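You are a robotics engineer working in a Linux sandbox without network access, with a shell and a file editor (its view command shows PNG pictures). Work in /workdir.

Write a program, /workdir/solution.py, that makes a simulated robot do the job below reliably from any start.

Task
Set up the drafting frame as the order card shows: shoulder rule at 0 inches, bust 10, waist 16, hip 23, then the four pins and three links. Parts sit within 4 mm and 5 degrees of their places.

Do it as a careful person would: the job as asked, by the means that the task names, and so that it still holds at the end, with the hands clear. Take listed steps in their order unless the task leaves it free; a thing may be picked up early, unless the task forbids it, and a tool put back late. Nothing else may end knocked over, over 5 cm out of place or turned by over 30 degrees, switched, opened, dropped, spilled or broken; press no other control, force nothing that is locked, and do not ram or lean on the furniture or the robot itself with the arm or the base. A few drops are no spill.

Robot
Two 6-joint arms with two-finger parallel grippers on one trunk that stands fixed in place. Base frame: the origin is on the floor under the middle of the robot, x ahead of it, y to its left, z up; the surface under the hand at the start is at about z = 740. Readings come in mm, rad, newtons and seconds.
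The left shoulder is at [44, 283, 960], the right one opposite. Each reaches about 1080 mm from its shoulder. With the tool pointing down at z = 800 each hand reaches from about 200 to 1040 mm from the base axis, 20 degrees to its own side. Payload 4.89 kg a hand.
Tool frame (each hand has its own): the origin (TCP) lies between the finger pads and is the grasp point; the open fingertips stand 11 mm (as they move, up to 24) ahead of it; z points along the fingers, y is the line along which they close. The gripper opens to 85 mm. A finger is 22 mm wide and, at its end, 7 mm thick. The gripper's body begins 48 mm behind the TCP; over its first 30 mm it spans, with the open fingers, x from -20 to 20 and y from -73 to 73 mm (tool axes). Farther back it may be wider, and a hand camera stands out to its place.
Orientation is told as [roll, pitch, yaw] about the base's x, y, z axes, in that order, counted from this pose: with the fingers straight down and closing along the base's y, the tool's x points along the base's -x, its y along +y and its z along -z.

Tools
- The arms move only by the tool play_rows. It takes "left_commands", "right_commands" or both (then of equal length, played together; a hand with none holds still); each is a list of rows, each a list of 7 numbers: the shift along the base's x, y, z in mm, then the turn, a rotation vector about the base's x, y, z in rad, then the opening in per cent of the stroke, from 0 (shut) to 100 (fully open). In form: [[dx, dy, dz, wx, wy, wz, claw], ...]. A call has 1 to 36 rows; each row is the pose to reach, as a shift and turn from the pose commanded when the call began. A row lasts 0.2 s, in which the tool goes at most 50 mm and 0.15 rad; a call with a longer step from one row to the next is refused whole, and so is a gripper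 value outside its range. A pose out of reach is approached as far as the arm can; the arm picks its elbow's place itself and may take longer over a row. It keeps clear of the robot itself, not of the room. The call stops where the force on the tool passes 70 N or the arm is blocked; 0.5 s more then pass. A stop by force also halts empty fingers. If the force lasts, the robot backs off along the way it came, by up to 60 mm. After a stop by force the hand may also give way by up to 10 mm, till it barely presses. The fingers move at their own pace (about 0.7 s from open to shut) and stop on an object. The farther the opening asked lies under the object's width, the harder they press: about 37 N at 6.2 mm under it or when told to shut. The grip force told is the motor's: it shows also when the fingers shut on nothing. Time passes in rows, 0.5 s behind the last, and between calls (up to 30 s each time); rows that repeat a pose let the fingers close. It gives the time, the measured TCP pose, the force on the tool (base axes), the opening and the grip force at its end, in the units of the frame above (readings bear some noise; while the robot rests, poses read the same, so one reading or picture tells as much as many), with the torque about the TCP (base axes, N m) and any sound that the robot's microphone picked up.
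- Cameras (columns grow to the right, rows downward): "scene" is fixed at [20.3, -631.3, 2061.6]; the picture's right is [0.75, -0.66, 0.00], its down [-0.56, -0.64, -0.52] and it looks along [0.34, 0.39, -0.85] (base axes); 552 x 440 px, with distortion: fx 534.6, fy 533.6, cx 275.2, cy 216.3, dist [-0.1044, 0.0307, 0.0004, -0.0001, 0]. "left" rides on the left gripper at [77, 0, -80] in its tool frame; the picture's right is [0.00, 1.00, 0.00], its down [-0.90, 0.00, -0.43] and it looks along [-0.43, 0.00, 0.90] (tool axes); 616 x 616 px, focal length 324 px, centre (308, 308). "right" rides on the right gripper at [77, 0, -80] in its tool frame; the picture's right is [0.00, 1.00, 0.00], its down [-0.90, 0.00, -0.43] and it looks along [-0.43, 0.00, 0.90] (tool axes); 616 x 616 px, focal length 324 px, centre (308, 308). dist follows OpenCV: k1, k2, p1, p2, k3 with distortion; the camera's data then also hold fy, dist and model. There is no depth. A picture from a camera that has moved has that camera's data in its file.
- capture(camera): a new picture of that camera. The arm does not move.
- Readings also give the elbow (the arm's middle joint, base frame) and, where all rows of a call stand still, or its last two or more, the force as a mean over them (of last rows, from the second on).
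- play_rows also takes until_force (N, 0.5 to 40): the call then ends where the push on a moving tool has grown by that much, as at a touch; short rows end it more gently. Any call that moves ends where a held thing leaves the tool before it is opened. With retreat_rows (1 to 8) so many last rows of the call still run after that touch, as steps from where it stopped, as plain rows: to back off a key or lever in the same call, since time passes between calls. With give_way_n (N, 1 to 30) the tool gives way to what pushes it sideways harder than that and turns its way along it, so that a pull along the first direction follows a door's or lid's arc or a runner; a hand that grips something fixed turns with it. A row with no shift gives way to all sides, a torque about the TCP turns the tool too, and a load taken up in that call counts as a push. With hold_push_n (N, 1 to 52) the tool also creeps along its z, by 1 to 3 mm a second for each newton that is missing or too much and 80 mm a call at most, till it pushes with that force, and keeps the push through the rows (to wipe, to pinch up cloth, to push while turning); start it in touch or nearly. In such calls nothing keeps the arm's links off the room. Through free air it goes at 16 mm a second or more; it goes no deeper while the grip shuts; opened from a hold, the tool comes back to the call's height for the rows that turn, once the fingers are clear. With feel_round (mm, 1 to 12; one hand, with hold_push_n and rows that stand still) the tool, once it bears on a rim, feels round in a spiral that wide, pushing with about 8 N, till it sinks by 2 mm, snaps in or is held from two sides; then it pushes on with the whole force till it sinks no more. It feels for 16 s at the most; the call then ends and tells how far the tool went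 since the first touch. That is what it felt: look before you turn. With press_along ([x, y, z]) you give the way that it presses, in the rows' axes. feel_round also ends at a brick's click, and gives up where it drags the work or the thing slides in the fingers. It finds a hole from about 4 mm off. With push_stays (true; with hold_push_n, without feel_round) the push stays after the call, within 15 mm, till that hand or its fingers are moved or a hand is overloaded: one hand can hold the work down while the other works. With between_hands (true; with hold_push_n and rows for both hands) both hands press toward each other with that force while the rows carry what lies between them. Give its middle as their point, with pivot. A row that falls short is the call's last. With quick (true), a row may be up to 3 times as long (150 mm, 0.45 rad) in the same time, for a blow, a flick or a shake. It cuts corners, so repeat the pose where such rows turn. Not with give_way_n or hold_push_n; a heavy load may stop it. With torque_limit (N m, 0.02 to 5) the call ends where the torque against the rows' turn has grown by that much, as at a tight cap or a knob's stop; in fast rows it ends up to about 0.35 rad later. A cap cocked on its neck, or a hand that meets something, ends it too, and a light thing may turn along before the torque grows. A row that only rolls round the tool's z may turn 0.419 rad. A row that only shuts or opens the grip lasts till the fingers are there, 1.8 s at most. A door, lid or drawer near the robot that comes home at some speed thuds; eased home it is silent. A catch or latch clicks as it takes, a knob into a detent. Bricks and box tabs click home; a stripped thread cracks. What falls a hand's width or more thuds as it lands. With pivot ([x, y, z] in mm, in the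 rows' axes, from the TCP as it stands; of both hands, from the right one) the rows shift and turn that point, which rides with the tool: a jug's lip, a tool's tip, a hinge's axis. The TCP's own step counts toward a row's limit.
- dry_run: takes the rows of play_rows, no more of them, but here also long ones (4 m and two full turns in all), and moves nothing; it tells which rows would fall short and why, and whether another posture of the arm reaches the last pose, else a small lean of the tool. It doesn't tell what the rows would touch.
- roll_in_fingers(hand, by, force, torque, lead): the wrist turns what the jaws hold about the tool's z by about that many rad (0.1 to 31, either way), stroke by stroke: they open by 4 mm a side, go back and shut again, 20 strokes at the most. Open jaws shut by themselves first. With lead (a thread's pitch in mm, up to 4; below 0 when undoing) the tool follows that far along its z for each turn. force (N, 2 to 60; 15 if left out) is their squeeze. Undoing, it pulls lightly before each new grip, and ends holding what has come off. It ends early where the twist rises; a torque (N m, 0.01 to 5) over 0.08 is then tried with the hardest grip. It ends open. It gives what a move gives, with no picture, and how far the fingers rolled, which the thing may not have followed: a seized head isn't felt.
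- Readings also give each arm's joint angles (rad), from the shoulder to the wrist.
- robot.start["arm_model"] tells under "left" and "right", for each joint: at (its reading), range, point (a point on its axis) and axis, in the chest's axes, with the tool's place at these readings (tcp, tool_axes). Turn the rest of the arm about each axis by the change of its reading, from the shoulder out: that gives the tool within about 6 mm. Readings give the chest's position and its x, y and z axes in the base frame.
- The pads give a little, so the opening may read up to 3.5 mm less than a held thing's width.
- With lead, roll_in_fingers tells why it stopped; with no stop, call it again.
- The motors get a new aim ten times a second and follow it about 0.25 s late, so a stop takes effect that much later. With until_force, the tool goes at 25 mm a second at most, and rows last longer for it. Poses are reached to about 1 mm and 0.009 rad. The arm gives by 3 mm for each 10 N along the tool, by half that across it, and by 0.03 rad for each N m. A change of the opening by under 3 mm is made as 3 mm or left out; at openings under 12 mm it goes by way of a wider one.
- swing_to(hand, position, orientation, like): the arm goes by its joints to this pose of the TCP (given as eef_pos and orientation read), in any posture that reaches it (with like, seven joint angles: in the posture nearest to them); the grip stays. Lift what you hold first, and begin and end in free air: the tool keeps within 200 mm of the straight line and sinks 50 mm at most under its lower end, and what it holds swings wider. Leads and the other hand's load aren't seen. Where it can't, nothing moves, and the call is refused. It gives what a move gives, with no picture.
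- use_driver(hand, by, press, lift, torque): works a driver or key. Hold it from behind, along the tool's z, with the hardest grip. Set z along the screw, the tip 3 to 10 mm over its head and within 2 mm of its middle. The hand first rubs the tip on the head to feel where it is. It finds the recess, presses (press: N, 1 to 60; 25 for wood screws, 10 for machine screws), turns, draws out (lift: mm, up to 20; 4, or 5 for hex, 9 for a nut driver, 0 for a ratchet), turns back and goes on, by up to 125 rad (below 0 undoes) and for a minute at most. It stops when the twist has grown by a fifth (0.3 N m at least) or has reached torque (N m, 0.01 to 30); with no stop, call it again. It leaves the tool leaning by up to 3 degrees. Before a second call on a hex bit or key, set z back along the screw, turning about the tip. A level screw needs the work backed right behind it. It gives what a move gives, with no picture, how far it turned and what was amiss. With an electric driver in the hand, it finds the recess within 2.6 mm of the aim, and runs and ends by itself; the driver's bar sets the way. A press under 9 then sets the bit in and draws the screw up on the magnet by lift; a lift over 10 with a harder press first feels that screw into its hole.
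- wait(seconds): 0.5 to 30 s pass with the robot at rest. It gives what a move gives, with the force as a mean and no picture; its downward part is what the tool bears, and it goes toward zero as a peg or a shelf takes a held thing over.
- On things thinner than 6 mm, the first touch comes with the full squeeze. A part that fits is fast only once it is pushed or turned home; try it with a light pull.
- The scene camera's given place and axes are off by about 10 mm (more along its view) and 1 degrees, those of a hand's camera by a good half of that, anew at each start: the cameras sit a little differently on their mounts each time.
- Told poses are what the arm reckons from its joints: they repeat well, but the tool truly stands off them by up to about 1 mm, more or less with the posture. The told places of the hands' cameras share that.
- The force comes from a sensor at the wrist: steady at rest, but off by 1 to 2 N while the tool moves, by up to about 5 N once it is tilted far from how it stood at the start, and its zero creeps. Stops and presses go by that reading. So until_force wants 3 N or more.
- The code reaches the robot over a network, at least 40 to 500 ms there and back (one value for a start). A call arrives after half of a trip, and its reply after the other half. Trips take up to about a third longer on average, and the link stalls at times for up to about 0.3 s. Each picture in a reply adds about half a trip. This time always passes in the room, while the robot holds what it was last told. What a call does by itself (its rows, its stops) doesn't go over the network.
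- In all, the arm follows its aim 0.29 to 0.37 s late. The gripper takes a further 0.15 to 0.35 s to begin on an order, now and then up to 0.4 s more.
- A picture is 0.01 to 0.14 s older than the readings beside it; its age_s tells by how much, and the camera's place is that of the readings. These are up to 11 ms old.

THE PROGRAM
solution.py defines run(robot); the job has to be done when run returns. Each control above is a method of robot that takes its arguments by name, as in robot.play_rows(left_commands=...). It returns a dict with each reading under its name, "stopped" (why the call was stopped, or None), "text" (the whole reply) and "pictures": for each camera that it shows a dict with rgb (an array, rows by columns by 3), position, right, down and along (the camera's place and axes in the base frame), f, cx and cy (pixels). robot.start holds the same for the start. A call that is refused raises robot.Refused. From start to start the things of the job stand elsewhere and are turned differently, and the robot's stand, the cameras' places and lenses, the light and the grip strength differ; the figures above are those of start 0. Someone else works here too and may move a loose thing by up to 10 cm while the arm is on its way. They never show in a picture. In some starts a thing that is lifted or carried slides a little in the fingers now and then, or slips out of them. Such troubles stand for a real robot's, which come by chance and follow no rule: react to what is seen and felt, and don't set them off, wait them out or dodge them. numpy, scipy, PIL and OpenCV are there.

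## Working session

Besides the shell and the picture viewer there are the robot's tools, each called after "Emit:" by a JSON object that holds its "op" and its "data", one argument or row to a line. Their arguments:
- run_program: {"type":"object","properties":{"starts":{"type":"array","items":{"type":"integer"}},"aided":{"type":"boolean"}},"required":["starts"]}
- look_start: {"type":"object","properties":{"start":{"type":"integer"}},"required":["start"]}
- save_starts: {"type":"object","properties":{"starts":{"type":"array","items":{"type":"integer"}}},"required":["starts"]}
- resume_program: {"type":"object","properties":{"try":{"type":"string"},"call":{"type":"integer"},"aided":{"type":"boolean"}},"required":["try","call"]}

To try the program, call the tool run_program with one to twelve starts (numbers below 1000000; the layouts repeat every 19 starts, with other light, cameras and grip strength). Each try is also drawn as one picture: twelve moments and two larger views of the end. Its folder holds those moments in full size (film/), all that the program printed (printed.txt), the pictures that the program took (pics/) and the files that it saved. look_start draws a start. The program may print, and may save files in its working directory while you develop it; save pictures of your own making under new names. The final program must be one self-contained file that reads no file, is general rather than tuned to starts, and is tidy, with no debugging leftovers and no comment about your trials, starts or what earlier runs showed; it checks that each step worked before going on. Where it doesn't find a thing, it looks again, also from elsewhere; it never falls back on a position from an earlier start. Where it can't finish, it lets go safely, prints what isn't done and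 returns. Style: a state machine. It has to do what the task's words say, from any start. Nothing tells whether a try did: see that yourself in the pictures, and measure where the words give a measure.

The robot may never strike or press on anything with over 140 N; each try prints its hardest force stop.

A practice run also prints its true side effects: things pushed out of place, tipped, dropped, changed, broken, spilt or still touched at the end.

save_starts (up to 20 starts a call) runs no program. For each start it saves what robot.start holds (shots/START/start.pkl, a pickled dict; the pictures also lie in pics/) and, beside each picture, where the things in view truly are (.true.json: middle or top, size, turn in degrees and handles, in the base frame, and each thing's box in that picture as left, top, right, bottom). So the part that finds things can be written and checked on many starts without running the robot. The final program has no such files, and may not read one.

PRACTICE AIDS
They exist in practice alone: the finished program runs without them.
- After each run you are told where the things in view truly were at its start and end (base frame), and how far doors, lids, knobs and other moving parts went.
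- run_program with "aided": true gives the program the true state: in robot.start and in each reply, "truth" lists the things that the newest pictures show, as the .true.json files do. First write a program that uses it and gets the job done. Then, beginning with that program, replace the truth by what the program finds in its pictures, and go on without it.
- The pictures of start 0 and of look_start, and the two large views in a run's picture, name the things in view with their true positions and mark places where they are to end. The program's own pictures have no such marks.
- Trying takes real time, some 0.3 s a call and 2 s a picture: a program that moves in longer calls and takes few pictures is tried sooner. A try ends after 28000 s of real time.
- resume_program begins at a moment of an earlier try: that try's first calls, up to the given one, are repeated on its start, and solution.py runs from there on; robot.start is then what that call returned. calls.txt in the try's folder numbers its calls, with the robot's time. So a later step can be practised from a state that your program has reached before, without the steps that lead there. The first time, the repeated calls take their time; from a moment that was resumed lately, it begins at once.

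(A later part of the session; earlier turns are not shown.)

View /workdir/tmp/m.png

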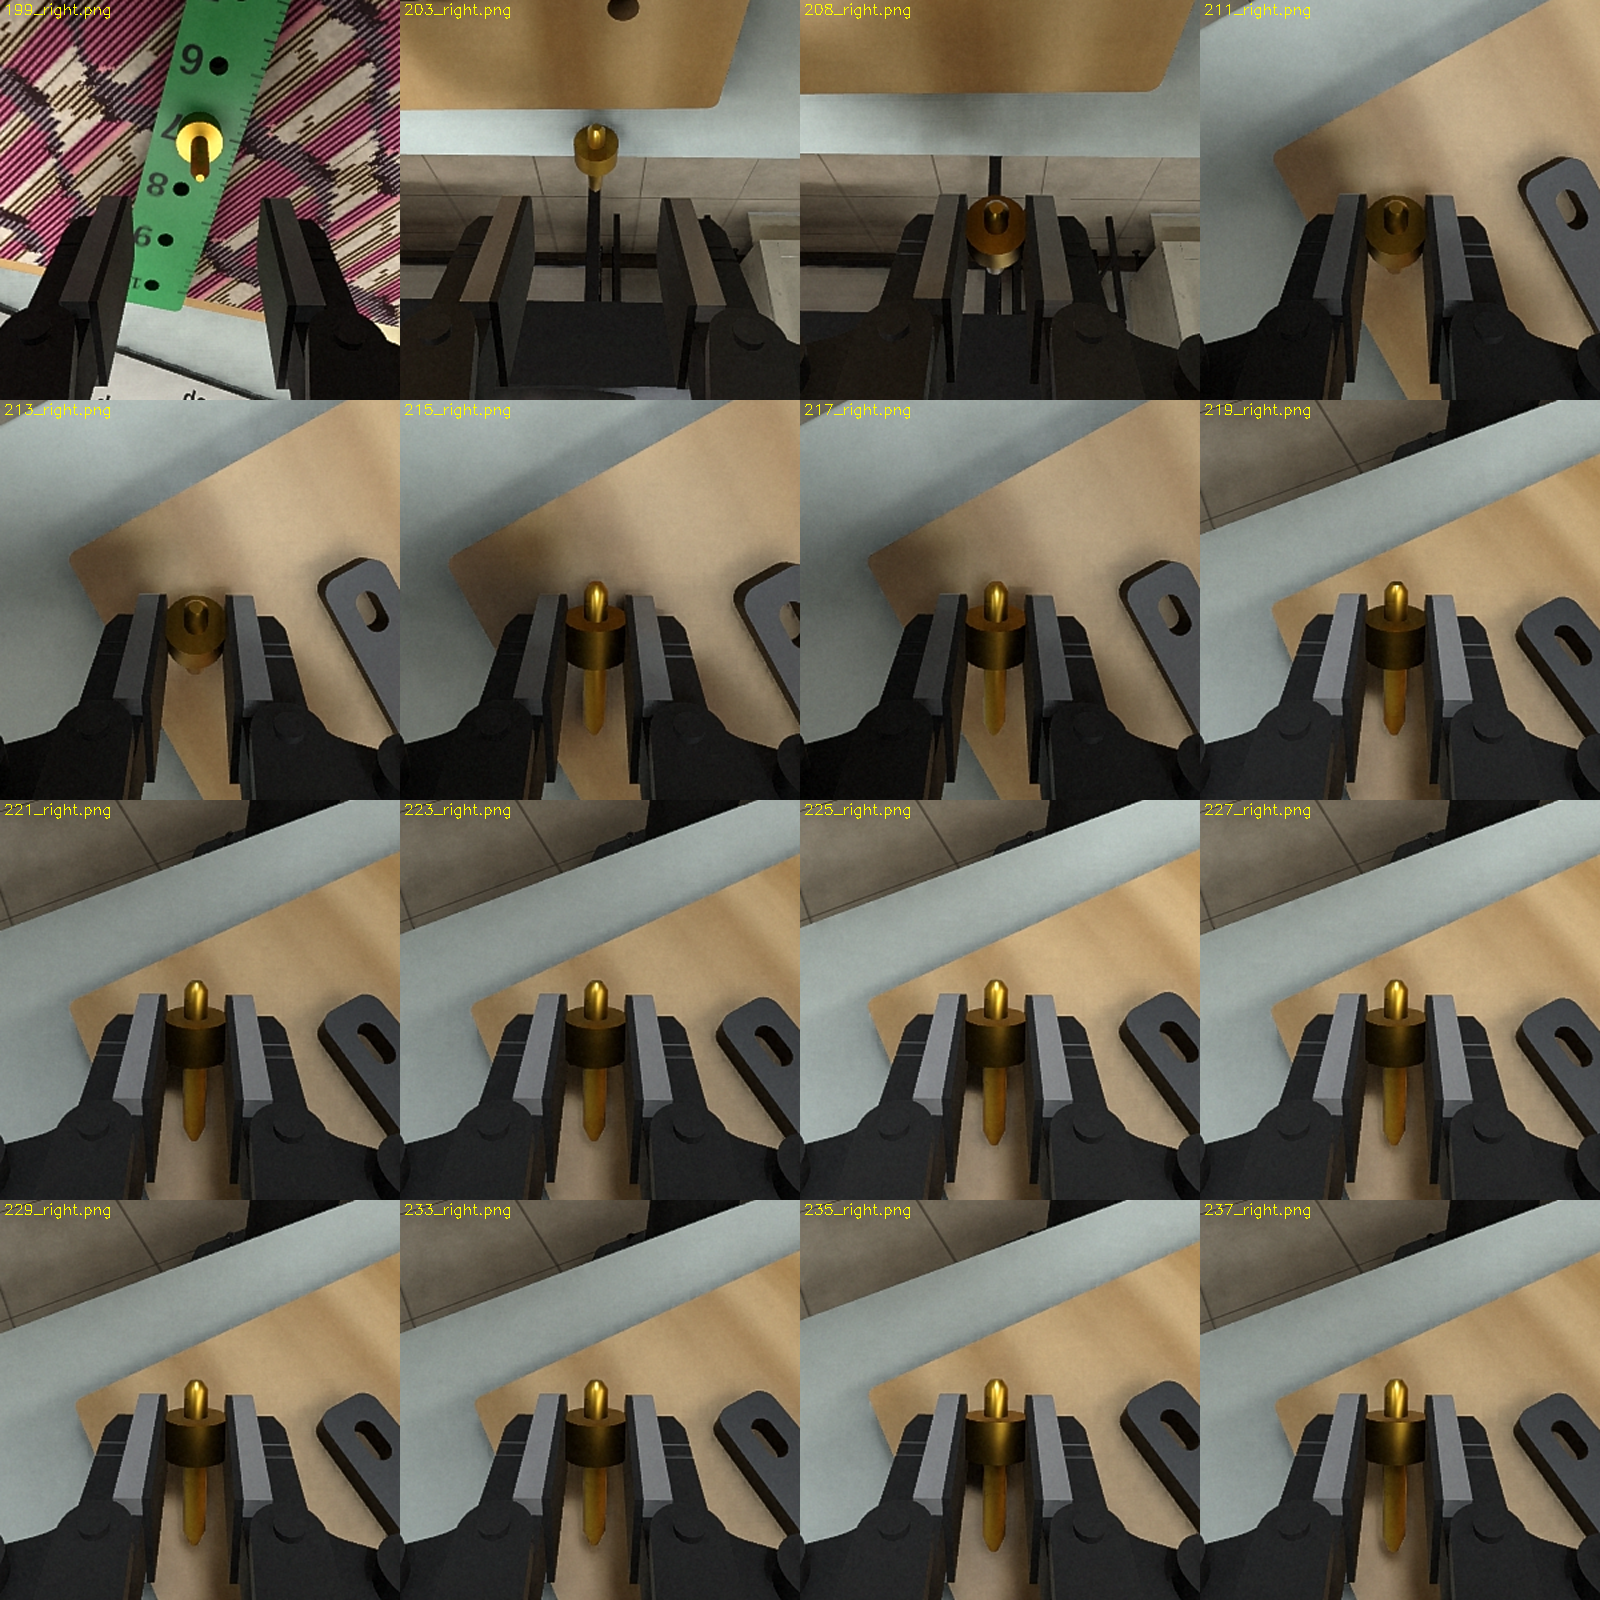

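```bash
cd /workdir; cat src/e_plan.py; sed -n 312,350p src/f_job.py
```

```text
# ------------------------------------------------------------------ planning

# A grip is the tool's pose in the part's frame, with the opening on the way in and out.
# Only a grip that lets the camera see the holes can be used to fit a part in its place.
# Where the fingers stand out under the part, it has to be let go so much short of its seat,
# and a part that was taken on edge is let go so far rolled.
Grip = namedtuple("Grip", "pose width gap cost for_fitting short roll", defaults=[0.0, 0.0])

# A site is a pose for a part, the thing by which it is found, and how far the part sinks in.
Site = namedtuple("Site", "pose anchor entry")

Move = namedtuple("Move", "cost arm grip pick site place")

STAGING_COST = 6.0
VEER = 18 * DEGREE


def low_corner(width, lean):
    """The pad's lowest corner from the TCP, in a level frame with the camera on its -x side."""
    return moved(pointing_down(0, lean), (PAD_HALF * np.sign(lean), 0, fingertip(width)))


def grips_across(part, holds):
    """Grips across a rule or link at holds (x, yaw, lean, cost, for_fitting), more or less deep and wide."""
    half = part.shape.half
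    width = 2 * half[1]
    grips = []
    for (x, yaw, lean, cost, for_fitting), (clear, room, extra) in itertools.product(
            holds, ((1.5, 16, 0.0), (1.5, 8, 1.0), (3.5, 12, 1.0), (5.0, 8, 2.5))):
        corner = low_corner(width, lean)
        tool = shift(x - fingertip(width) * np.sin(lean), 0, clear - half[2] - corner[2])
        grips.append(Grip(tool @ pointing_down(yaw, lean), width, width + room, cost + extra, for_fitting))
    return grips


def slab_grips(part):
    if part.kind == "rule":
        near = RULE_STUD_HOLES[0] + 85
        holds = [(near, 0, 0, 0.0, True), (near + 14, 0, 0, 0.6, True), (near - 14, 0, 0, 0.8, True)]
        holds += [(x, yaw, 0, 1.0 + abs(x) / 100, False) for x in (0, -45, 45, -90, 90) for yaw in (0, np.pi)]
    else:
        holds = [(min(0, from_end - part.shape.half[0]), 0, lean * DEGREE, cost, True)
                 for from_end, lean, cost in ((95, 0, 0.0), (105, -12, 0.6), (119, -22, 1.4), (70, 0, 0.8))]
        holds += [(x, 0, 0, 1.0 + abs(x) / 100, False) for x in (0, 30, 60)]
    return grips_across(part, holds)


def rolled_grips(part):
    """Upright grips that only shift a rule or link which has rolled onto an edge; let go, it falls flat."""
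    x, y, z = part.shape.half
    roll = np.arctan2(part.pose[2, 1], part.pose[2, 2])
    if abs(roll) < 8 * DEGREE:
        return []
    width, depth = np.abs(spin("x", roll)[1:3, 1:3]) @ (y, z) * (2, 1)
    let_go = np.clip(roll, -50 * DEGREE, 50 * DEGREE)
    grips = []
    for share, yaw, (clear, room, cost) in itertools.product(
            (0, -0.3, 0.3, -0.6, 0.6), (0, np.pi), ((1.5, 14, 2.0), (4.0, 8, 3.5))):
        tool = shift(share * x) @ spin("x", -roll) @ shift(z=fingertip(width) + clear - depth) @ pointing_down(yaw)
        hand, margins = hand_points(round(width + room))
        lowest = min((moved(spin("x", let_go) @ tool, hand)[:, 2] - margins).min() - 0.5,
                     moved(spin("x", let_go), outline_points(part))[:, 2].min())
        grips.append(Grip(tool, width, width + room, cost + 2 * abs(share), False, -lowest - z, let_go))
    return [grip for grip in grips if grip.short < 30]


def pin_grips():
    """Grips on the collar: from above, leaning for more reach, and aslant for a lying pin."""
    width, low = 2 * PIN_RADIUS, 1.3 - PIN_COLLAR
    holds = [(0, (x, 0, low), 0.15 * abs(x)) for x in (0, -4, 4)] + [(0, (0, 0, low + 3.5), 2.0)]
    holds += [(lean, (-5 * np.sign(lean), 0, low), cost)
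              for lean, cost in ((15, 1.0), (26, 1.8), (-15, 2.0), (-26, 4.0))]
    holds += [(-60, (4.0 + 0.8 * step, 0, -8.0 - 0.5 * step), 4.0 + 0.8 * step) for step in range(3)]
    grips = []
    for (lean, corner, cost), (room, extra) in itertools.product(holds, ((16, 0.0), (8, 1.0))):
        tool = shift(*(corner - low_corner(width, lean * DEGREE))) @ pointing_down(0, lean * DEGREE)
        grips.append(Grip(tool, width, width + room, cost + extra, lean > -45, max(0.0, low - corner[2])))
    return grips


def lying_pin_grips():
    """Grips that only shift a lying or leaning pin: across its collar or a shaft, or from end to end.

    Where there is little room, the fingers open less and dip less far below the pin's axis.
    """
    length, middle = PIN_LONG + PIN_SHORT, (PIN_LONG - PIN_SHORT) / 2
    holds = [(2 * PIN_RADIUS, shift(x), abs(x) / 5) for x in (0, -7, 7)]
    holds += [(2 * PIN_RADIUS, spin("y", lean * DEGREE), 1.0 + abs(lean) / 20) for lean in (-40, -20, 20, 40)]
    holds += [(PIN_SHAFT, shift(x) @ spin("y", np.sign(x) * lean * DEGREE), cost + lean / 20)
              for x, cost in ((20, 4.0), (-19, 5.5)) for lean in (0, 20, 40)]
    holds += [(length, shift(middle, y) @ spin("z", np.pi / 2), 3.0 + abs(y) / 5) for y in (0, -5, 5)]
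    manners = ((5.5, 14, 0.0), (5.5, 7, 1.0), (2.0, 10, 1.5), (-0.5, 10, 4.0))
    grips = []
    for (width, frame, cost), (dip, room, extra), yaw in itertools.product(holds, manners, (0, np.pi)):
        if dip > 0 or width == 2 * PIN_RADIUS:
            tool = spin("y", -np.pi / 2) @ frame @ shift(z=fingertip(width) - dip) @ pointing_down(yaw)
            grips.append(Grip(tool, width, width + room, cost + extra, False, 9 * abs(frame[0, 2])))
    return grips


def grips_on(part):
    """The usual grips on a part, and those that only serve to get it out of the way in which it lies."""
    if part.kind == "pin":
        return pin_grips(), lying_pin_grips() if part.pose[2, 2] < 0.9 else []
    return slab_grips(part), rolled_grips(part)


def shoves(part, ahead):
    """Ways to shift a part with shut fingers: a pivot, a step from it, and fingertip poses with their costs.

    A pin is pushed from behind.  A rule or link is pressed from above, and dragged or swung about one end.
    """
    if part.kind == "pin":
        for angle in ahead + np.arange(16) * np.pi / 8:
            frame = shift(*place_of(part.pose)) @ spin("z", angle)
            x, y, z = moved(inverse(frame) @ part.pose, outline_points(part)).T
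            tips = [(frame @ shift(x[(np.abs(y - aside) < 14) & (z > height)].min() - 15, aside, height),
                     cost + abs(aside) / 8)
                    for height, cost in ((-4.5, 0.0), (0.0, 0.5), (3.8, 1.5)) for aside in (0, -3, 3, -7, 7)]
            yield from ((frame, (length, 0, 0, 0, 0, 0), tips) for length in (30, 55, 90, 130, 170, 210))
    else:
        frame, (end, _, top) = levelled(part.pose), part.shape.half
        for way in (-1, 1):
            tips = [(placed_at(frame, moved(part.pose, (way * x, 0, top))), cost)
                    for x, cost in ((end - 35, 0.0), (end - 70, 1.0))]
            yield from ((frame @ shift(-way * end), (0, 0, 0, 0, 0, turn), tips) for turn in (-0.4, -0.2, 0.2, 0.4))
            yield from ((frame, (length, 0, 0, 0, 0, 0), tips) for length in (-110, -60, 60, 110))


def like_poses(part, pose):
    """The poses that a part's symmetry makes alike."""
    count = {"rule": 1, "link": 2, "pin": 24}[part.kind]
    if part.kind == "pin" and abs(pose[2, 2]) < 0.7:
        across = unit(np.cross([0, 0, 1], pose[:3, 2]))
        pose = pose.copy()
        pose[:3, 0], pose[:3, 1] = np.cross(across, pose[:3, 2]), across
        count = 2
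    return [pose @ spin("z", turn) for turn in np.arange(count) * 2 * np.pi / count]


def key_points(part):
    """The points of a part that have to meet studs, pins or a hole, in its own frame."""
    if part.kind == "pin":
        return np.array([(0, 0, -PIN_SHORT)])
    x, _, z = part.shape.half
    xs = RULE_STUD_HOLES if part.kind == "rule" else (LINK_OVERHANG - x, x - LINK_OVERHANG)
    return np.array([(u, 0, -z) for u in xs])


def misfit(part, pose, goal):
    """How far a part's key points lie beside their places, and how far above them."""
    points = key_points(part)
    away = moved(pose, points) - moved(goal, points)
    if part.kind == "link":
        away -= np.outer(np.clip(away @ goal[:3, 0], -2, 2), goal[:3, 0])
    return np.linalg.norm(away[:, :2], axis=1).max(), away[:, 2].max()


def outline_points(part):
    """Points all over a part, in its own frame."""
    return np.vstack([moved(box.pose, surface_points(CORNERS.reshape(2, 2, 2, 3) * box.half, 8.0))
                      for box in part.shape.boxes(np.eye(4))])


def boxes_near(boxes, points, margin):
    low, high = points.min(axis=0) - margin, points.max(axis=0) + margin
    spans = [np.abs(box.pose[:3, :3]) @ box.half for box in boxes]
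    return [box for box, span in zip(boxes, spans)
            if (box.pose[:3, 3] + span > low).all() and (box.pose[:3, 3] - span < high).all()]


def hand_is_clear(tool, gaps, boxes, wider):
    for gap in gaps:
        points, room = hand_points(round(gap))
        points = moved(tool, points)
        if (depth_outside(boxes_near(boxes, points, 15), points, wider) < room).any():
            return False
    return True


class Planner:
    """Chooses arms, grips, stopping places and ways through the air."""

    def __init__(self, bench, arms):
        self.bench, self.arms = bench, arms

    def hold_at(self, arm, part, pose, grip, boxes):
        """The cheapest way for an arm to hold a part at a pose: (cost, the part's pose) or None."""
        options = []
        for like in like_poses(part, pose):
            tool = like @ grip.pose
            spare = min(arm.spare_reach(tool), arm.spare_reach(raised(tool, 55)))
            if spare > 6:
                options.append((1.5 * ramp(spare, 50, 6) + 0.1 * arm.posture(tool)[1] ** 2, like))
        best = None
        for cost, like in sorted(options, key=lambda option: option[0]):
            if best and cost > best[0]:
                break
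            for wider, extra in ((4.0, 0.0), (0.7, 1.0)):
                if hand_is_clear(like @ grip.pose, (grip.gap, grip.width), boxes, wider):
                    best = min(best or (np.inf,), (cost + extra, like), key=lambda option: option[0])
                    break
        return best

    def can_take(self, arm, part, tool, grip):
        return (arm.spare_reach(tool) > 6
                and hand_is_clear(tool, (grip.gap, grip.width), self.bench.obstacles([part]), 0.7))

    def can_put(self, arm, part, tool, width):
        """Whether a tool pose is safe, allowing for fingertips that touch down just before the part."""
        return (arm.spare_reach(tool) > -15
                and hand_is_clear(raised(tool, 6), (width,), self.bench.obstacles([part]), -1.0))

    def resting_sites(self, part):
        """Places on the board where a part can wait for another grip or for the other arm."""
        bench = self.bench
        if part.kind == "pin":
            wanted = [bench.rules[name].pose @ shift(x) for name, x in PIN_PLACES.items()]
            taken = wanted + [pin.pose for pin in bench.pins if pin.pose is not None]
            sites = [Site(pose, thing, PIN_SHORT - PIN_COLLAR) for thing, pose in bench.pin_holes()]
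            lying = [spin("z", yaw) @ spin("y", np.pi / 2) for yaw in np.arange(8) * np.pi / 4]
            sites += [Site(bench.board.pose @ shift(-30, y, PIN_RADIUS) @ attitude, None, 0.0)
                      for y in (165, -203) for attitude in lying]
            return [site for site in sites if all(distance(site.pose, other) > 30 for other in taken)]
        sites = []
        for x, y in itertools.product((-50, 0, 50), (-150, -40, 60, 160)):
            pose = bench.board.pose @ shift(x, y) @ spin("z", np.pi / 2)
            heights = bench.floor_under(footprint(part, pose @ shift(y=-6)), [part])
            heights = np.maximum(heights, bench.floor_under(footprint(part, pose @ shift(y=6)), [part]))
            bearing = np.flatnonzero(heights > heights.max() - 1.5) / len(heights)
            rise = heights.max() - pose[2, 3]
            pose = raised(pose, rise + part.shape.half[2])
            if (bearing.min() < 0.38 and bearing.max() > 0.62 and rise < RULE_SIZE[2] + 2
                    and bench.room_to_pins(part, pose) > 30):
                sites += [Site(pose @ spin("z", turn), None, 0.0) for turn in (0, np.pi)[:1 + (part.kind == "rule")]]
        return sites

    def plan(self, part, goal, shunned=(), detour=False):
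        """The first move of the cheapest chain of up to three that brings a part to its goal, or None.

        The move bears the cost of the whole chain.  Shunned grips have been tried without success.
        With a detour, the part is put down on the way if that can be done.
        """
        boxes = self.bench.obstacles([part])
        usual, makeshift = grips_on(part)
        grips, sites = usual + makeshift, [goal, *self.resting_sites(part)]

        @functools.lru_cache(maxsize=None)
        def hold(number, side, kind, short):
            pose = part.pose if number is None else sites[number].pose @ spin("x", grips[kind].roll)
            found = self.hold_at(self.arms[side], part, raised(pose, short), grips[kind], boxes)
            return found and (found[0], raised(found[1], -short))

        def shunning(side, grip):
            return 0.25 * sum(1 + np.allclose(grip.pose, tried) for other, tried in shunned
                              if other == side and np.allclose(grip.pose[:3, :3], tried[:3, :3])) ** 2

        @functools.lru_cache(maxsize=None)
        def best_move(source, target):
            best = None
            kinds = np.argsort([grip.cost for grip in (grips if source is None else usual)])
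            for kind, side in itertools.product(kinds, self.arms):
                grip = grips[kind]
                if (best and grip.cost > best.cost) or (target == 0 and not grip.for_fitting):
                    continue
                pick = hold(source, side, kind, 0.0)
                place = pick and hold(target, side, kind, grip.short)
                if place:
                    cost = grip.cost + pick[0] + place[0] + distance(pick[1], place[1]) / 1000
                    cost += shunning(side, grip) if source is None else 0.0
                    if not best or cost < best.cost:
                        best = Move(cost, self.arms[side], grip, pick[1], sites[target], place[1])
            return best

        chains = []
        for stops in range(3):
            if chains and min(move.cost for move in chains) < STAGING_COST * stops + 3:
                break
            for way in itertools.permutations(range(1, len(sites)), stops):
                moves = list(itertools.takewhile(bool, map(best_move, (None, *way), (*way, 0))))
                if len(moves) > stops:
                    extra = STAGING_COST * (stops or 5 * detour)
                    chains.append(moves[0]._replace(cost=sum(move.cost for move in moves) + extra))
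            if chains and stops:
                break
        return min(chains, key=lambda move: move.cost, default=None)

    def pinch(self, rule, pose, place):
        """A grip near a place along a rule by which it can be pinched into a pose: (arm, grip) or None."""
        boxes = self.bench.obstacles([rule])
        grips = grips_across(rule, [(x, 0, 0, abs(x - place) / 100, False) for x in range(-10, 151, 20)])
        options = [(grip.cost + hold[0] + distance(pose, shift(*arm.base)) / 300, arm, grip)
                   for arm in self.arms.values() for grip in grips if grip.gap > grip.width + 10
                   for hold in [self.hold_at(arm, rule, pose, grip, boxes)] if hold]
        return min(options, key=lambda option: option[0])[1:] if options else None

    def crowding(self, part, motions):
        """How hemmed in a part would lie after some motions; without bounds if it had to climb on the way."""
        bench = self.bench
        if part.kind == "pin":
            bottom = place_of(part.pose)[None] - (0, 0, PIN_RADIUS)
        else:
            bottom = footprint(part, part.pose, narrower=2.5)
        points = np.array([moved(motion, bottom) for motion in motions])
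        rise = (bench.floor_under(points.reshape(-1, 3), [part]).reshape(len(motions), -1) - points[..., 2]).max(axis=1)
        end = motions[-1] @ part.pose
        x = moved(inverse(bench.board.pose), place_of(end))[0]
        if (rise - np.minimum.accumulate(rise)).max() > 2.5 or abs(x - 15) > BOARD_SIZE[0] / 2 + 25:
            return np.inf
        if part.kind == "pin":
            around = place_of(end) + [(u, v, 0) for u, v in itertools.product(np.linspace(-28, 28, 9), repeat=2)]
            steps = bench.floor_under(around, [part]) - (bottom[0, 2] + rise[-1])
            hemmed = 14 * np.mean(steps > 2.5) + 4 * np.mean(steps < -2.5)
        else:
            boxes, grips = bench.obstacles([part]), sorted(sum(grips_on(part), []), key=lambda grip: grip.cost)
            hemmed = next((grip.cost for grip in grips for arm in self.arms.values()
                           if self.hold_at(arm, part, end, grip, boxes)), 12.0)
        return hemmed + 3 * ramp(x, -100, -180)

    def nudge(self, part, tried):
        """The best way to shift a part into the open: the arm, its poses and the part's new place; or None.

        Ways are shunned that lead to places to which it was to go before, or that press it over an edge.
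        """
        boxes, options = self.bench.obstacles([part]), []
        for pivot, step, tips in shoves(part, heading(self.bench.board.pose)):
            length = abs(step[0]) + 2 * RULE_SIZE[0] * abs(step[5]) / 3
            motions = [pivot @ twist(share * np.array(step)) @ inverse(pivot)
                       for share in np.linspace(0, 1, int(length / 10) + 2)]
            end = place_of(motions[-1] @ part.pose)
            cost = self.crowding(part, motions) + length / 70 + 3 * sum(np.linalg.norm(end - old) < 25 for old in tried)
            for tip, extra in tips if cost < np.inf else ():
                floor = self.bench.floor_under(np.array([place_of(motion @ tip) for motion in motions]), [part])
                tipping = part.kind != "pin" and floor.min() < floor[0] - 4
                options.append((cost + extra + 6 * tipping, motions, tip, end))
        for _, motions, tip, end in sorted(options, key=lambda option: option[0]):
            for yaw in np.array([0, 2, 1, 3][:4 if part.kind == "pin" else 2]) * np.pi / 2:
                way = [motion @ tip @ shift(z=fingertip(0)) @ pointing_down(yaw) for motion in motions]
                spare, arm = max(((min(map(arm.spare_reach, (raised(way[0], 45), way[0], raised(way[-1], 45)))), arm)
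                                  for arm in self.arms.values()), key=lambda option: option[0])
                if spare > 6 and all(hand_is_clear(tool, [0], boxes, 0.3) for tool in way):
                    return arm, way, end
        return None

    def veers(self, part, poses, turn):
        """Choices of extra yaw for the start and the end of a carry.

        A long part travels askew to the board: should it fall, it cannot wedge beside a rule or in a gap.
        """
        if part is None or part.kind == "pin":
            return [(0.0, 0.0)]
        in_line = np.array([abs(np.sin(heading(pose) - heading(self.bench.board.pose))) < 0.3 for pose in poses])
        veer = in_line * np.copysign(VEER, turn) * (1, -1 if abs(turn) > 2 * VEER else 1)
        return [veer, -veer, 0 * veer][:3 if in_line.any() else 1]

    def route(self, arm, goal, part=None, held=None):
        """Poses that lead up, across and down to a goal, clear of all that is known; or None."""
        start = arm.commanded()
        points = hand_points(int(round(arm.gap() / 8) * 8))[0][::2]
        if part:
            points = np.vstack([points, moved(held, outline_points(part))])
        else:
            held = np.eye(4)
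        boxes = self.bench.obstacles([part])
        (yaw_from, tilt_from), (yaw_to, tilt_to) = arm.yaw_and_tilt(start), arm.yaw_and_tilt(goal)
        first, last = place_of(start @ held), place_of(goal @ held)
        count = int(max(np.linalg.norm(last - first) / 15, abs(yaw_to - yaw_from) / 0.1,
                        np.linalg.norm(tilt_to - tilt_from) / 0.1)) + 2
        inward = unit((arm.base - (first + last) / 2) * (1, 1, 0))
        clear = 9.0 if part else 25.0
        veers = self.veers(part if count > 5 else None, (start @ held, goal @ held), yaw_to - yaw_from)
        for veer, bulge, height in itertools.product(veers, (0, 50, 110, 180), (42, 55, 70, 90, 120)):
            stages = [(0.0, veer[0] * k / 3) for k in range(3) if veer[0]]
            stages += [(share, np.interp(share, (0, 1), veer)) for share in np.linspace(0, 1, count)]
            stages += [(1.0, veer[1] * k / 3) for k in (2, 1, 0) if veer[1]]
            way = []
            for number, (share, extra) in enumerate(stages):
                tool = (twist([0, 0, 0, *(tilt_from + share * (tilt_to - tilt_from))])
                        @ pointing_down(yaw_from + share * (yaw_to - yaw_from) + extra))
                place = first + share * (last - first) + bulge * np.sin(np.pi * share) * inward
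                tool = placed_at(tool, place - place_of(tool @ held))
                lift = max(0.0, self.bench.table() + height + (0 if part else 30) - moved(tool, points)[:, 2].min())
                tool = raised(tool, lift)
                swept, from_end = moved(tool, points), min(number, len(stages) - 1 - number)
                room = depth_outside(boxes_near(boxes, swept, clear), swept).min()
                if room < clear * min(1.0, 0.1 + from_end / 3) or (from_end and arm.spare_reach(tool) < 0):
                    break
                way.append(tool)
            else:
                return way + [goal]
        return None
            if self.bench.board.pose is not None:
                return State.CALIBRATE
        raise Mishap("the board was not found")

    def calibrate(self):
        """Find how each hand's camera sits, and where that arm sees the board."""
        waiting = [arm for arm in self.arms.values() if arm.board is None]
        if not waiting:
            return State.CHOOSE
        self.use(waiting[0])
        arm, board = self.arm, self.bench.board.pose
        spot = moved(board, (10 + 15 * self.other_mishaps, 140 * arm.sign, 0))
        views = [view for angles in CALIBRATION_VIEWS for view in self.look_at(spot, *angles)]
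        arm.correction, spot[2], error = calibrate(views, spot)
        if error > 0.8:
            raise Mishap("the camera could not be calibrated")
        ends = self.views_of_scale(board)
        rough = self.bench.find_board(views + ends, placed_at(board, (*place_of(board)[:2], spot[2])))
        if rough is None:
            raise Mishap("the board's scale was not found")
        fine = self.bench.find_board(ends, rough)
        self.bench.board.pose = arm.board = rough if fine is None else raised(fine, rough[2, 3] - fine[2, 3])
        return State.CALIBRATE

    def choose(self):
        """Take up the next line of the order card."""
        self.step = self.part = self.move = None
        if self.rule_to_straighten():
            return State.STRAIGHTEN
        self.step = next((step for step in self.steps if not step.done), None)
        if self.step is None:
            return State.FINISH if self.trusted else State.INSPECT
        return State.PLAN if self.candidates() else State.FIND

    def candidates(self):
        parts = self.bench.pins if self.step.kind == "pin" else [self.step.part]
        return [part for part in parts if part.pose is not None and not part.placed]

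    def find(self):
```

```bash
cd /workdir; cat src/d_bench.py
```

```text
# ------------------------------------------------------------------ the things on the bench

class Thing:
    """A part or a fixture; its pose is None as long as it is not known."""

    def __init__(self, name, kind, shape, pose=None):
        self.name, self.kind, self.shape, self.pose = name, kind, shape, pose
        self.placed = False

    def boxes(self):
        return [] if self.pose is None else self.shape.boxes(self.pose)


def footprint(part, pose, narrower=0.0):
    """Points all over the underside of a rule or link."""
    x, y, z = part.shape.half - (narrower, narrower, 0)
    return moved(pose, [(u, v, -z) for u in np.linspace(-x, x, 65) for v in (-y, 0, y)])


def colour_share(part, views, pose):
    """How much of a rule's or link's outline has its colour, in the view that shows most of that."""
    masks = [view.open & view.outline(moved(pose, (part.shape.half - 1) * CORNERS)) for view in views]
    return max((part.shape.colour(view.image) * mask).sum() / max(mask.sum(), 300) for view, mask in zip(views, masks))


def pin_spread(pose, far):
    """How far off the pose of a pin at rest may be, in its own axes; a lying pin's x points down."""
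    if abs(pose[2, 2]) > 0.7:
        return far, far, 0.5, 0.003, 0.003, 0.001
    return 0.5, far, far, 0.1 * far, 0.003, 0.001


def silhouette_overlap(view, gold, counted, pose):
    """Common and joint area of a pin's outline and the gold around it; uncounted pixels weigh little."""
    hulls = [pixels for _, pixels in PIN.hulls(view, pose)]
    if not view.sees(place_of(pose)[None])[0]:
        return 0, 0
    pixels, depth = view.project(place_of(pose))
    radius = int(34 * view.focal / depth)
    left, top = np.maximum(pixels.astype(int) - radius, 0)
    window = np.s_[top:int(pixels[1]) + radius, left:int(pixels[0]) + radius]
    drawn = np.zeros(gold[window].shape, np.uint8)
    for hull in hulls:
        cv2.fillConvexPoly(drawn, np.round(8 * (hull - (left, top))).astype(np.int32), 1, shift=3)
    untold = drawn & ~counted[window] & ~gold[window]
    return (drawn & gold[window]).sum(), (drawn | gold[window]).sum() - 0.7 * untold.sum()


def unlikeness(view, box, top):
    """How much each pixel on the top of a rule differs in colour from what is usual around it."""
    rows, columns = np.nonzero(top)
    colours, unlike = view.image[rows, columns], np.zeros(top.shape)
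    spots = view.on_level(np.column_stack([columns, rows]), box.pose[2, 3] + box.half[2])
    stretch = np.round(moved(inverse(box.pose), spots)[:, 0] / 15)
    for number in np.unique(stretch):
        own, usual = stretch == number, np.median(colours[np.abs(stretch - number) < 5], axis=0)
        unlike[rows[own], columns[own]] = np.linalg.norm(colours[own] - usual, axis=1) / np.linalg.norm(usual)
    return unlike


def climb(pose, worth):
    """Search around a pin's pose, ever more closely, for one that is worth more."""
    chance = np.random.default_rng(0)
    for spread in (1.0, 0.8, 0.6, 0.45, 0.3, 0.2):
        steps = spread * chance.normal(0, (4, 4, 4, 0.5, 0.5, 0), (36, 6))
        pose = max([pose] + [pose @ twist(step) for step in steps], key=worth)
    return pose


class Bench:
    """What is known of the things on the table, and how to find them in pictures."""

    def __init__(self):
        self.board = Thing("board", "fixture", BOARD)
        self.rule_tray = Thing("rule tray", "fixture", RULE_TRAY)
        self.link_tray = Thing("link tray", "fixture", LINK_TRAY)
        self.rules = {name: Thing(name + " rule", "rule", rule_shape(RULE_COLOURS[name])) for name in RULE_INCHES}
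        spots = {name: (PIN_PLACES[name], station_y(inches)) for name, inches in RULE_INCHES.items()}
        self.links = {name: Thing(name + " link", "link", link_shape(np.hypot(*np.subtract(spots[a], spots[b]))))
                      for name, a, b, _ in LINK_ORDER}
        self.pins = []
        self.empty_places = []
        self.card_foot = CARD_FOOT_X[0]

    # What stands in the way

    def table(self):
        return NOMINAL_TABLE if self.board.pose is None else self.board.pose[2, 3] - BOARD_SIZE[2]

    def slabs(self):
        return [*self.rules.values(), *self.links.values()]

    def things(self):
        return [self.board, self.rule_tray, self.link_tray, *self.slabs(), *self.pins]

    def part_boxes(self, without=()):
        return [box for part in self.slabs() + self.pins if part not in without for box in part.boxes()]

    def supports(self, without=()):
        return self.board.boxes() + self.rule_tray.boxes() + self.link_tray.boxes() + self.part_boxes(without)

    def blockers(self, without=()):
        """What can hide an edge; the trays are sunk a little, so as not to hide what lies on them."""
        trays = self.rule_tray.boxes() + self.link_tray.boxes()
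        return [Box(raised(box.pose, -1.5), box.half) for box in trays] + self.part_boxes(without)

    def card(self):
        """The room behind the board in which the order card stands."""
        foot = self.board.pose @ shift(self.card_foot, 0, -BOARD_SIZE[2])
        return Box(foot @ spin("y", CARD_LEAN) @ shift(100, 0, 130), np.array([100.0, CARD_HALF_WIDTH, 180.0]))

    def give_room(self, pin):
        """A pin that has rolled behind the board shows that the card stands at least so far back.

        Each time that it is seen there again, the fingers may come a little closer to the card.
        """
        farthest = moved(inverse(self.board.pose) @ pin.pose, np.vstack(PIN.solids))[:, 0].max()
        room = np.clip(self.card_foot - farthest + 5, 6, 18)
        self.card_foot = np.clip(farthest + room, self.card_foot, CARD_FOOT_X[1])

    def obstacles(self, without=()):
        """Everything to keep clear of, with the table and the card."""
        boxes = self.supports(without) + [Box(shift(z=self.table() - 200), np.array([3e3, 3e3, 200]))]
        return boxes if self.board.pose is None else boxes + [self.card()]

    def floor_under(self, points, without=()):
        """The height of whatever is uppermost at the places of some points."""
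        heights = np.full(len(points), self.table())
        for box in self.supports(without):
            top = box.pose[2, 3] + np.abs(box.pose[2, :3]) @ box.half
            level = np.column_stack([points[:, :2], np.full(len(points), box.pose[2, 3])])
            heights = np.where(depth_outside([box], level) < 0, np.maximum(heights, top), heights)
        return heights

    def settled(self, part, pose):
        """How a rule or link would come to rest if it were lowered at a pose: with its middle as low as can be."""
        pose = levelled(pose)
        points = footprint(part, pose, narrower=1.5)
        plane = np.column_stack([moved(inverse(pose), points)[:, :2], np.ones(len(points))])
        along, across, height = linprog((0, 0, 1), -plane, -self.floor_under(points, [part]), bounds=(None, None)).x
        return (raised(pose, height + part.shape.half[2] - pose[2, 3])
                @ spin("y", -np.arctan(along)) @ spin("x", np.arctan(across)))

    def pin_holes(self):
        """Each hole that can take a pin: the thing that it is in, and the seated pin's pose."""
        holes = [(self.link_tray, x, y) for x, y in LINK_TRAY_HOLES]
        holes += [(rule, x, 0) for rule in self.rules.values() for x in RULE_PIN_HOLES.values()]
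        return [(thing, thing.pose @ shift(x, y, thing.shape.half[2] + PIN_COLLAR))
                for thing, x, y in holes if thing.pose is not None]

    def is_in_hole(self, pose):
        return any(distance(pose, seat) < 5 for _, seat in self.pin_holes())

    def lies_free(self, part):
        """Whether a part could slide: it is not in a hole or on the studs."""
        if part.kind == "pin":
            return not self.is_in_hole(part.pose)
        within = inverse(self.board.pose) @ part.pose
        return (abs(within[1, 3]) > station_y(0) + 20 or within[2, 3] > 8
                or footprint(part, within)[:, 0].min() > STUD_X[1])

    def room_to_pins(self, slab, pose):
        """How far a rule or link at a pose lies from the nearest of the pins that have been put in."""
        pins = np.reshape([place_of(pin.pose) for pin in self.pins if pin.placed], (-1, 3))
        return depth_outside(slab.shape.boxes(pose), pins).min(initial=np.inf)

    def barren_places(self):
        """Where the hand has twice come for nothing."""
        return [place for place, other in itertools.combinations(self.empty_places, 2)
                if np.linalg.norm(place - other) < 12]

    # Finding the fixtures

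    def spot_cloth(self, views):
        """The board's rough pose from the colour of its cloth, or None."""
        chart = Chart((720, 0, NOMINAL_TABLE + BOARD_SIZE[2]), (400, 650), 4.0)
        value, seen = chart.merge(views, is_cloth)
        value = cv2.morphologyEx(value, cv2.MORPH_CLOSE, np.ones((7, 7), np.uint8))
        size = np.ptp(CLOTH_X), np.ptp(CLOTH_Y)
        score, pose = find_rectangles(chart, value, seen, size, np.arange(-20, 21, 2) * DEGREE,
                                      band=30, coverage=0.5)[0]
        return pose @ shift(-np.mean(CLOTH_X), -np.mean(CLOTH_Y)) if score > 0.6 else None

    def find_board(self, views, guess):
        """The board's pose, if both the ends and the ticks of its scale bear it out, or None."""
        guess = fit(ROUGH_BOARD, views, guess, (10, 0.1, 0.5, 0.001, 0.001, 0.03), 25).pose
        fits = [fit(BOARD, views, guess @ shift(y=y), (2, 3, 0.5, 0.001, 0.001, 0.01), 3)
                for y in np.arange(-32, 33, 4)]
        best = max(fits, key=lambda found: found.support("ticks") + found.support("end"))
        good = best.support("ticks") > 0.15 and min(best.support("end"), best.support("scale")) > 0.4
        return levelled(best.pose) if good else None

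    def find_tray(self, tray, views, centre):
        size = 2 * tray.shape.half
        chart = Chart((*centre[:2], self.table() + size[2]), (300, 300), 3.0)
        value, seen = chart.merge(views, is_tray)
        on_board = depth_outside(self.board.boxes(), chart.points.reshape(-1, 3) * (1, 1, 0)
                                 + (0, 0, self.table() + 1), wider=5) < 0
        value[on_board.reshape(value.shape)] = 0
        angles = heading(self.board.pose) + np.arange(-30, 31, 2) * DEGREE
        score, pose = find_rectangles(chart, value, seen, size, angles, band=15, coverage=0.6)[0]
        found = fit(tray.shape, views, raised(pose, -size[2] / 2), (8, 8, 0.1, 0.001, 0.001, 0.04), 10,
                    self.part_boxes() + self.board.boxes())
        if score > 0.5 and found.support() > 0.4:
            tray.pose = levelled(found.pose)

    # Finding the parts

    def refit(self, part, views, guess, spread, reach, **options):
        return fit(part.shape, views, guess, spread, reach, self.blockers([part]), **options)

    def refit_pin(self, pin, views, guess, reach):
        """Fit a pin near a guess.  One that lies may have rolled or crept on a little."""
        found = self.refit(pin, views, guess, pin_spread(guess, reach), reach)
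        if PIN.evidence(found) > 0.6 or abs(guess[2, 2]) > 0.7:
            return found
        around = (shift(x, y) @ guess for x, y in itertools.product(range(-28, 29, 7), repeat=2))
        other = max((self.refit(pin, views, pose, pin_spread(guess, reach), reach) for pose in around),
                    key=PIN.evidence)
        return other if PIN.evidence(other) > 0.7 else found

    def refit_at_rest(self, part, views, guess, reach):
        """Fit a loose part near a guess.

        A rule or link is taken to lie as it would settle, or as it was guessed, unless a free fit is much better.
        """
        if part.kind == "pin":
            return self.refit_pin(part, views, guess, reach)
        fits = [(bonus, self.refit(part, views, guess, (reach, reach, 3, roll, 0.03, 0.02), reach))
                for bonus, roll in ((0.0, 0.15), (0.04, 0.003))]
        for bonus, pose, far in ((0.07, guess, reach), (0.1, self.settled(part, guess), reach),
                                 (0.1, self.settled(part, fits[0][1].pose), 2.5)):
            if abs(pose[2, 3] - guess[2, 3]) < 10:
                fits.append((bonus, self.refit(part, views, pose, (far, far, 0.4, 0.003, 0.002, 0.02), far)))
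        return max(fits, key=lambda item: item[0] + part.shape.evidence(item[1]))[1]

    def slab_places(self, part, views, centre, height):
        """Where the views show a strip of a part's colour and size, at a height above the table."""
        size = 2 * part.shape.half
        chart = Chart((*centre[:2], self.table() + height), (330, 330), 2.0)
        value, seen = chart.merge(views, part.shape.colour)
        value *= moved(inverse(self.board.pose), chart.points)[..., 0] > TABLE_FRONT
        places = find_rectangles(chart, value, seen, size, np.arange(0, 180, 2.5) * DEGREE, count=4)
        return [raised(pose, -size[2] / 2) for score, pose in places if score > max(0.15, 0.5 * places[0][0])]

    def fit_slab(self, part, views, place, rolls):
        """Fit a rule or link to a strip: its sides first, then its ends."""
        shape = part.shape
        fits = [fit(shape, views, place @ spin("x", roll), (0.1, 6, 6, 0.15 if roll else 0.003, 0.04, 0.04), 9)
                for roll in rolls]
        fits += [fit(shape, views, self.settled(part, place @ shift(y=y)), (0.1, 4, 0.5, 0.003, 0.003, 0.03), 5)
                 for y in (-6, 0, 6) if rolls == [0]]
        best = max(fits, key=Fit.merit)
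        if best.support("side") < 0.45:
            return best
        turns = (0, np.pi) if part.kind == "rule" else (0,)
        best = max((fit(shape, views, best.pose @ shift(x) @ spin("z", turn), (6, 2, 2, 0.003, 0.02, 0.02), 6)
                    for x in range(-40, 41, 8) for turn in turns), key=Fit.merit)
        return self.refit_at_rest(part, views, best.pose, 4)

    def find_slab(self, part, views, centre, thorough):
        """Look for a rule or a link around a place; returns its pose, or None.

        A thorough search also finds a part that has fallen onto others, or has rolled onto an edge.
        Links differ only in their lengths, so both ends have to be seen while another link is missing.
        The known links are masked out, all but those of their ends on which this one may lie.
        """
        others = [link for link in self.links.values() if link is not part and part.kind == "link"]
        masks = [Box(box.pose, box.half - (30 * link.placed, 0, 0)) for link in others for box in link.boxes()]
        views = [view.without(masks) for view in views]
        ends_needed = 1 + any(link.pose is None for link in others)

        def is_borne_out(found):
            like_shadow = part.kind == "link" and abs(found.pose[2, 2]) < 0.8
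            evidence, merit = (0.78, 150) if like_shadow else (0.55, 80)
            return (part.shape.evidence(found) > evidence and found.merit() > merit
                    and sum(found.seen(end) > 11 and found.support(end) > 0.4 for end in ENDS) >= ends_needed
                    and (part.kind == "rule" or colour_share(part, views, found.pose) > 0.6)
                    and all(np.linalg.norm(place_of(found.pose) - place) > 8 for place in self.barren_places()))

        places = [pose for height in (20, 33, 46)[:1 + 2 * thorough]
                  for pose in self.slab_places(part, views, centre, height)]
        for rolls in ([0], [-0.4, 0.4, -0.8, 0.8, -1.5, 1.5])[:1 + thorough]:
            fits = list(filter(is_borne_out, (self.fit_slab(part, views, place, rolls) for place in places)))
            if fits:
                pose = max(fits, key=lambda found: found.merit() * part.shape.evidence(found)).pose
                return pose if part.kind == "rule" or pose[2, 2] > 0 else pose @ spin("x", np.pi)
        return None

    def pin_guesses(self, view, pixel):
        """The ways in which a pin could rest where a view shows gold at a pixel."""
        attitudes = [(PIN_SHORT, np.eye(4))] + [
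            (PIN_RADIUS, spin("z", yaw) @ spin("y", np.pi / 2)) for yaw in np.arange(32) * np.pi / 16]
        spots = np.array([view.on_level(pixel, self.table() + z) for z in (8, 20, 35)])
        solid = self.blockers(self.pins) + self.board.boxes()[:1]
        for level in {self.table(), *self.floor_under(spots, self.pins)}:
            for height, attitude in attitudes:
                middle = view.on_level(pixel, level + height + 2.5 * attitude[2, 2]) - 2.5 * attitude[:3, 2]
                if depth_outside(solid, middle[None] - (0, 0, 3))[0] > 0:
                    yield placed_at(attitude, middle)
        for _, pose in self.pin_holes():
            seen_at, depth = view.project(place_of(pose))
            if np.linalg.norm(seen_at - pixel) < 12 * view.focal / depth:
                yield pose

    def gold_in(self, view):
        """Masks of the gold in a view that may be a loose pin, and of the pixels that tell either way.

        On the yellow rule only broad patches count that are clearly darker or brighter than the rule.
        """
        brass, glare = is_brass(view.image) > 0.4, is_glare(view.image) > 0.5
        free = view.open.copy()
        for pin, solid in itertools.product(self.pins, PIN.solids):
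            free &= ~cv2.dilate(view.outline(moved(pin.pose, solid)), disc(7))
        gold, counted = cv2.erode(cv2.dilate(brass.astype(np.uint8), disc(7)), disc(5)), free & ~glare
        for box in self.rules["bust"].boxes():
            whole = view.outline(moved(box.pose, (box.half + 1.5) * CORNERS))
            top = view.outline(moved(box.pose, (box.half - (1, 1, 0)) * CORNERS[1::2])) & free
            unlike = unlikeness(view, box, top)
            gold = (gold & ~whole) | cv2.morphologyEx(top & (unlike > 0.27) & (brass | glare), cv2.MORPH_OPEN, disc(5))
            gold |= whole & ~top & cv2.morphologyEx(gold, cv2.MORPH_CLOSE, disc(15))
            counted = (counted & ~whole) | (top & (unlike < 0.13))
        return gold & free, counted

    def gold_spots(self, view, gold):
        """The middles of the patches of gold that are about as thick as a pin."""
        thickness = cv2.distanceTransform(gold, cv2.DIST_L2, 3)
        _, labels, stats, middles = cv2.connectedComponentsWithStats(gold)
        for label in 1 + np.flatnonzero(stats[1:, cv2.CC_STAT_AREA] > 60):
            spot = view.on_level(middles[label], self.table() + 20)
            scale = view.focal / view.project(spot)[1]
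            thick = thickness[labels == label].max() / scale
            if scale > 0.6 and 3.5 < thick < 15 and not hidden_by([self.card()], view.eye, spot[None])[0]:
                yield thick, view, middles[label], spot

    def find_pins(self, views):
        """The poses of the pins that the views show.

        A pin stands or lies level, unless it fits much better aslant, as when it leans on an edge.
        """
        golds, counted = zip(*map(self.gold_in, views))

        def likeness(pose):
            common, joint = np.sum([silhouette_overlap(*each, pose) for each in zip(views, golds, counted)], axis=0)
            return common / max(joint, 1)

        def merit(item):
            return likeness(item.pose) + PIN.evidence(item)

        found, blockers = [], self.blockers(self.pins)
        settled = self.barren_places()
        patches = [patch for view, gold in zip(views, golds) for patch in self.gold_spots(view, gold)]
        for _, view, pixel, spot in sorted(patches, key=lambda patch: -patch[0]):
            if any(np.linalg.norm(np.cross(point - view.eye, unit(spot - view.eye))) < 11 for point in settled):
                continue
            guesses = sorted(self.pin_guesses(view, pixel), key=likeness, reverse=True)
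            best = max((fit(PIN, views, guess, pin_spread(guess, 2.0), 3.5, blockers) for guess in guesses[:4]),
                       key=lambda item: merit(item) + 0.12 * self.is_in_hole(item.pose))
            if merit(best) < 1.5 and sum(other.sees(spot[None])[0] for other in views) > 1:
                unlike = {tuple(np.round(guess[:3, 2])): guess for guess in reversed(guesses)}
                aslant = max((fit(PIN, views, climb(guess, likeness), (2, 2, 2, 0.15, 0.15, 0.001), 3.5, blockers)
                              for guess in unlike.values()), key=merit)
                best = aslant if merit(aslant) > merit(best) + 0.12 else best
            if merit(best) > 1.05 and min(likeness(best.pose), PIN.evidence(best)) > PIN.enough:
                settled += [moved(best.pose, (0, 0, z)) for z in (-6, 6, 20)]
                found.append(best.pose)
        return found

    def update_slabs(self, views, centre, wanted):
        """Bring what is known of the trays, rules and links up to date with views of a place.

        Rules are looked for while a rule is wanted, and links otherwise.
        """
        for tray, side in ((self.rule_tray, 1), (self.link_tray, -1)):
            if 380 < side * moved(inverse(self.board.pose), centre)[1] < 620:
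                self.find_tray(tray, views, centre)
        for part in self.slabs():
            if not part.placed and part.pose is not None and views[0].sees(place_of(part.pose)[None])[0]:
                found = self.refit_at_rest(part, views, part.pose, 4)
                part.pose = found.pose if part.shape.evidence(found) > 0.5 else None
        sought = self.rules if wanted in self.rules.values() else self.links
        for part in sorted(sought.values(), key=lambda part: part is wanted):
            if part.pose is None:
                part.pose = self.find_slab(part, views, centre, thorough=part is wanted or part.kind == "rule")

    def update_pins(self, views, centre):
        """Find the loose pins around a place anew."""
        self.pins = [pin for pin in self.pins if pin.placed or (
            pin.pose is not None and np.linalg.norm(place_of(pin.pose)[:2] - centre[:2]) > 200)]
        for pose in self.find_pins(views):
            self.pins.append(Thing("pin", "pin", PIN, pose))
            self.give_room(self.pins[-1])
```

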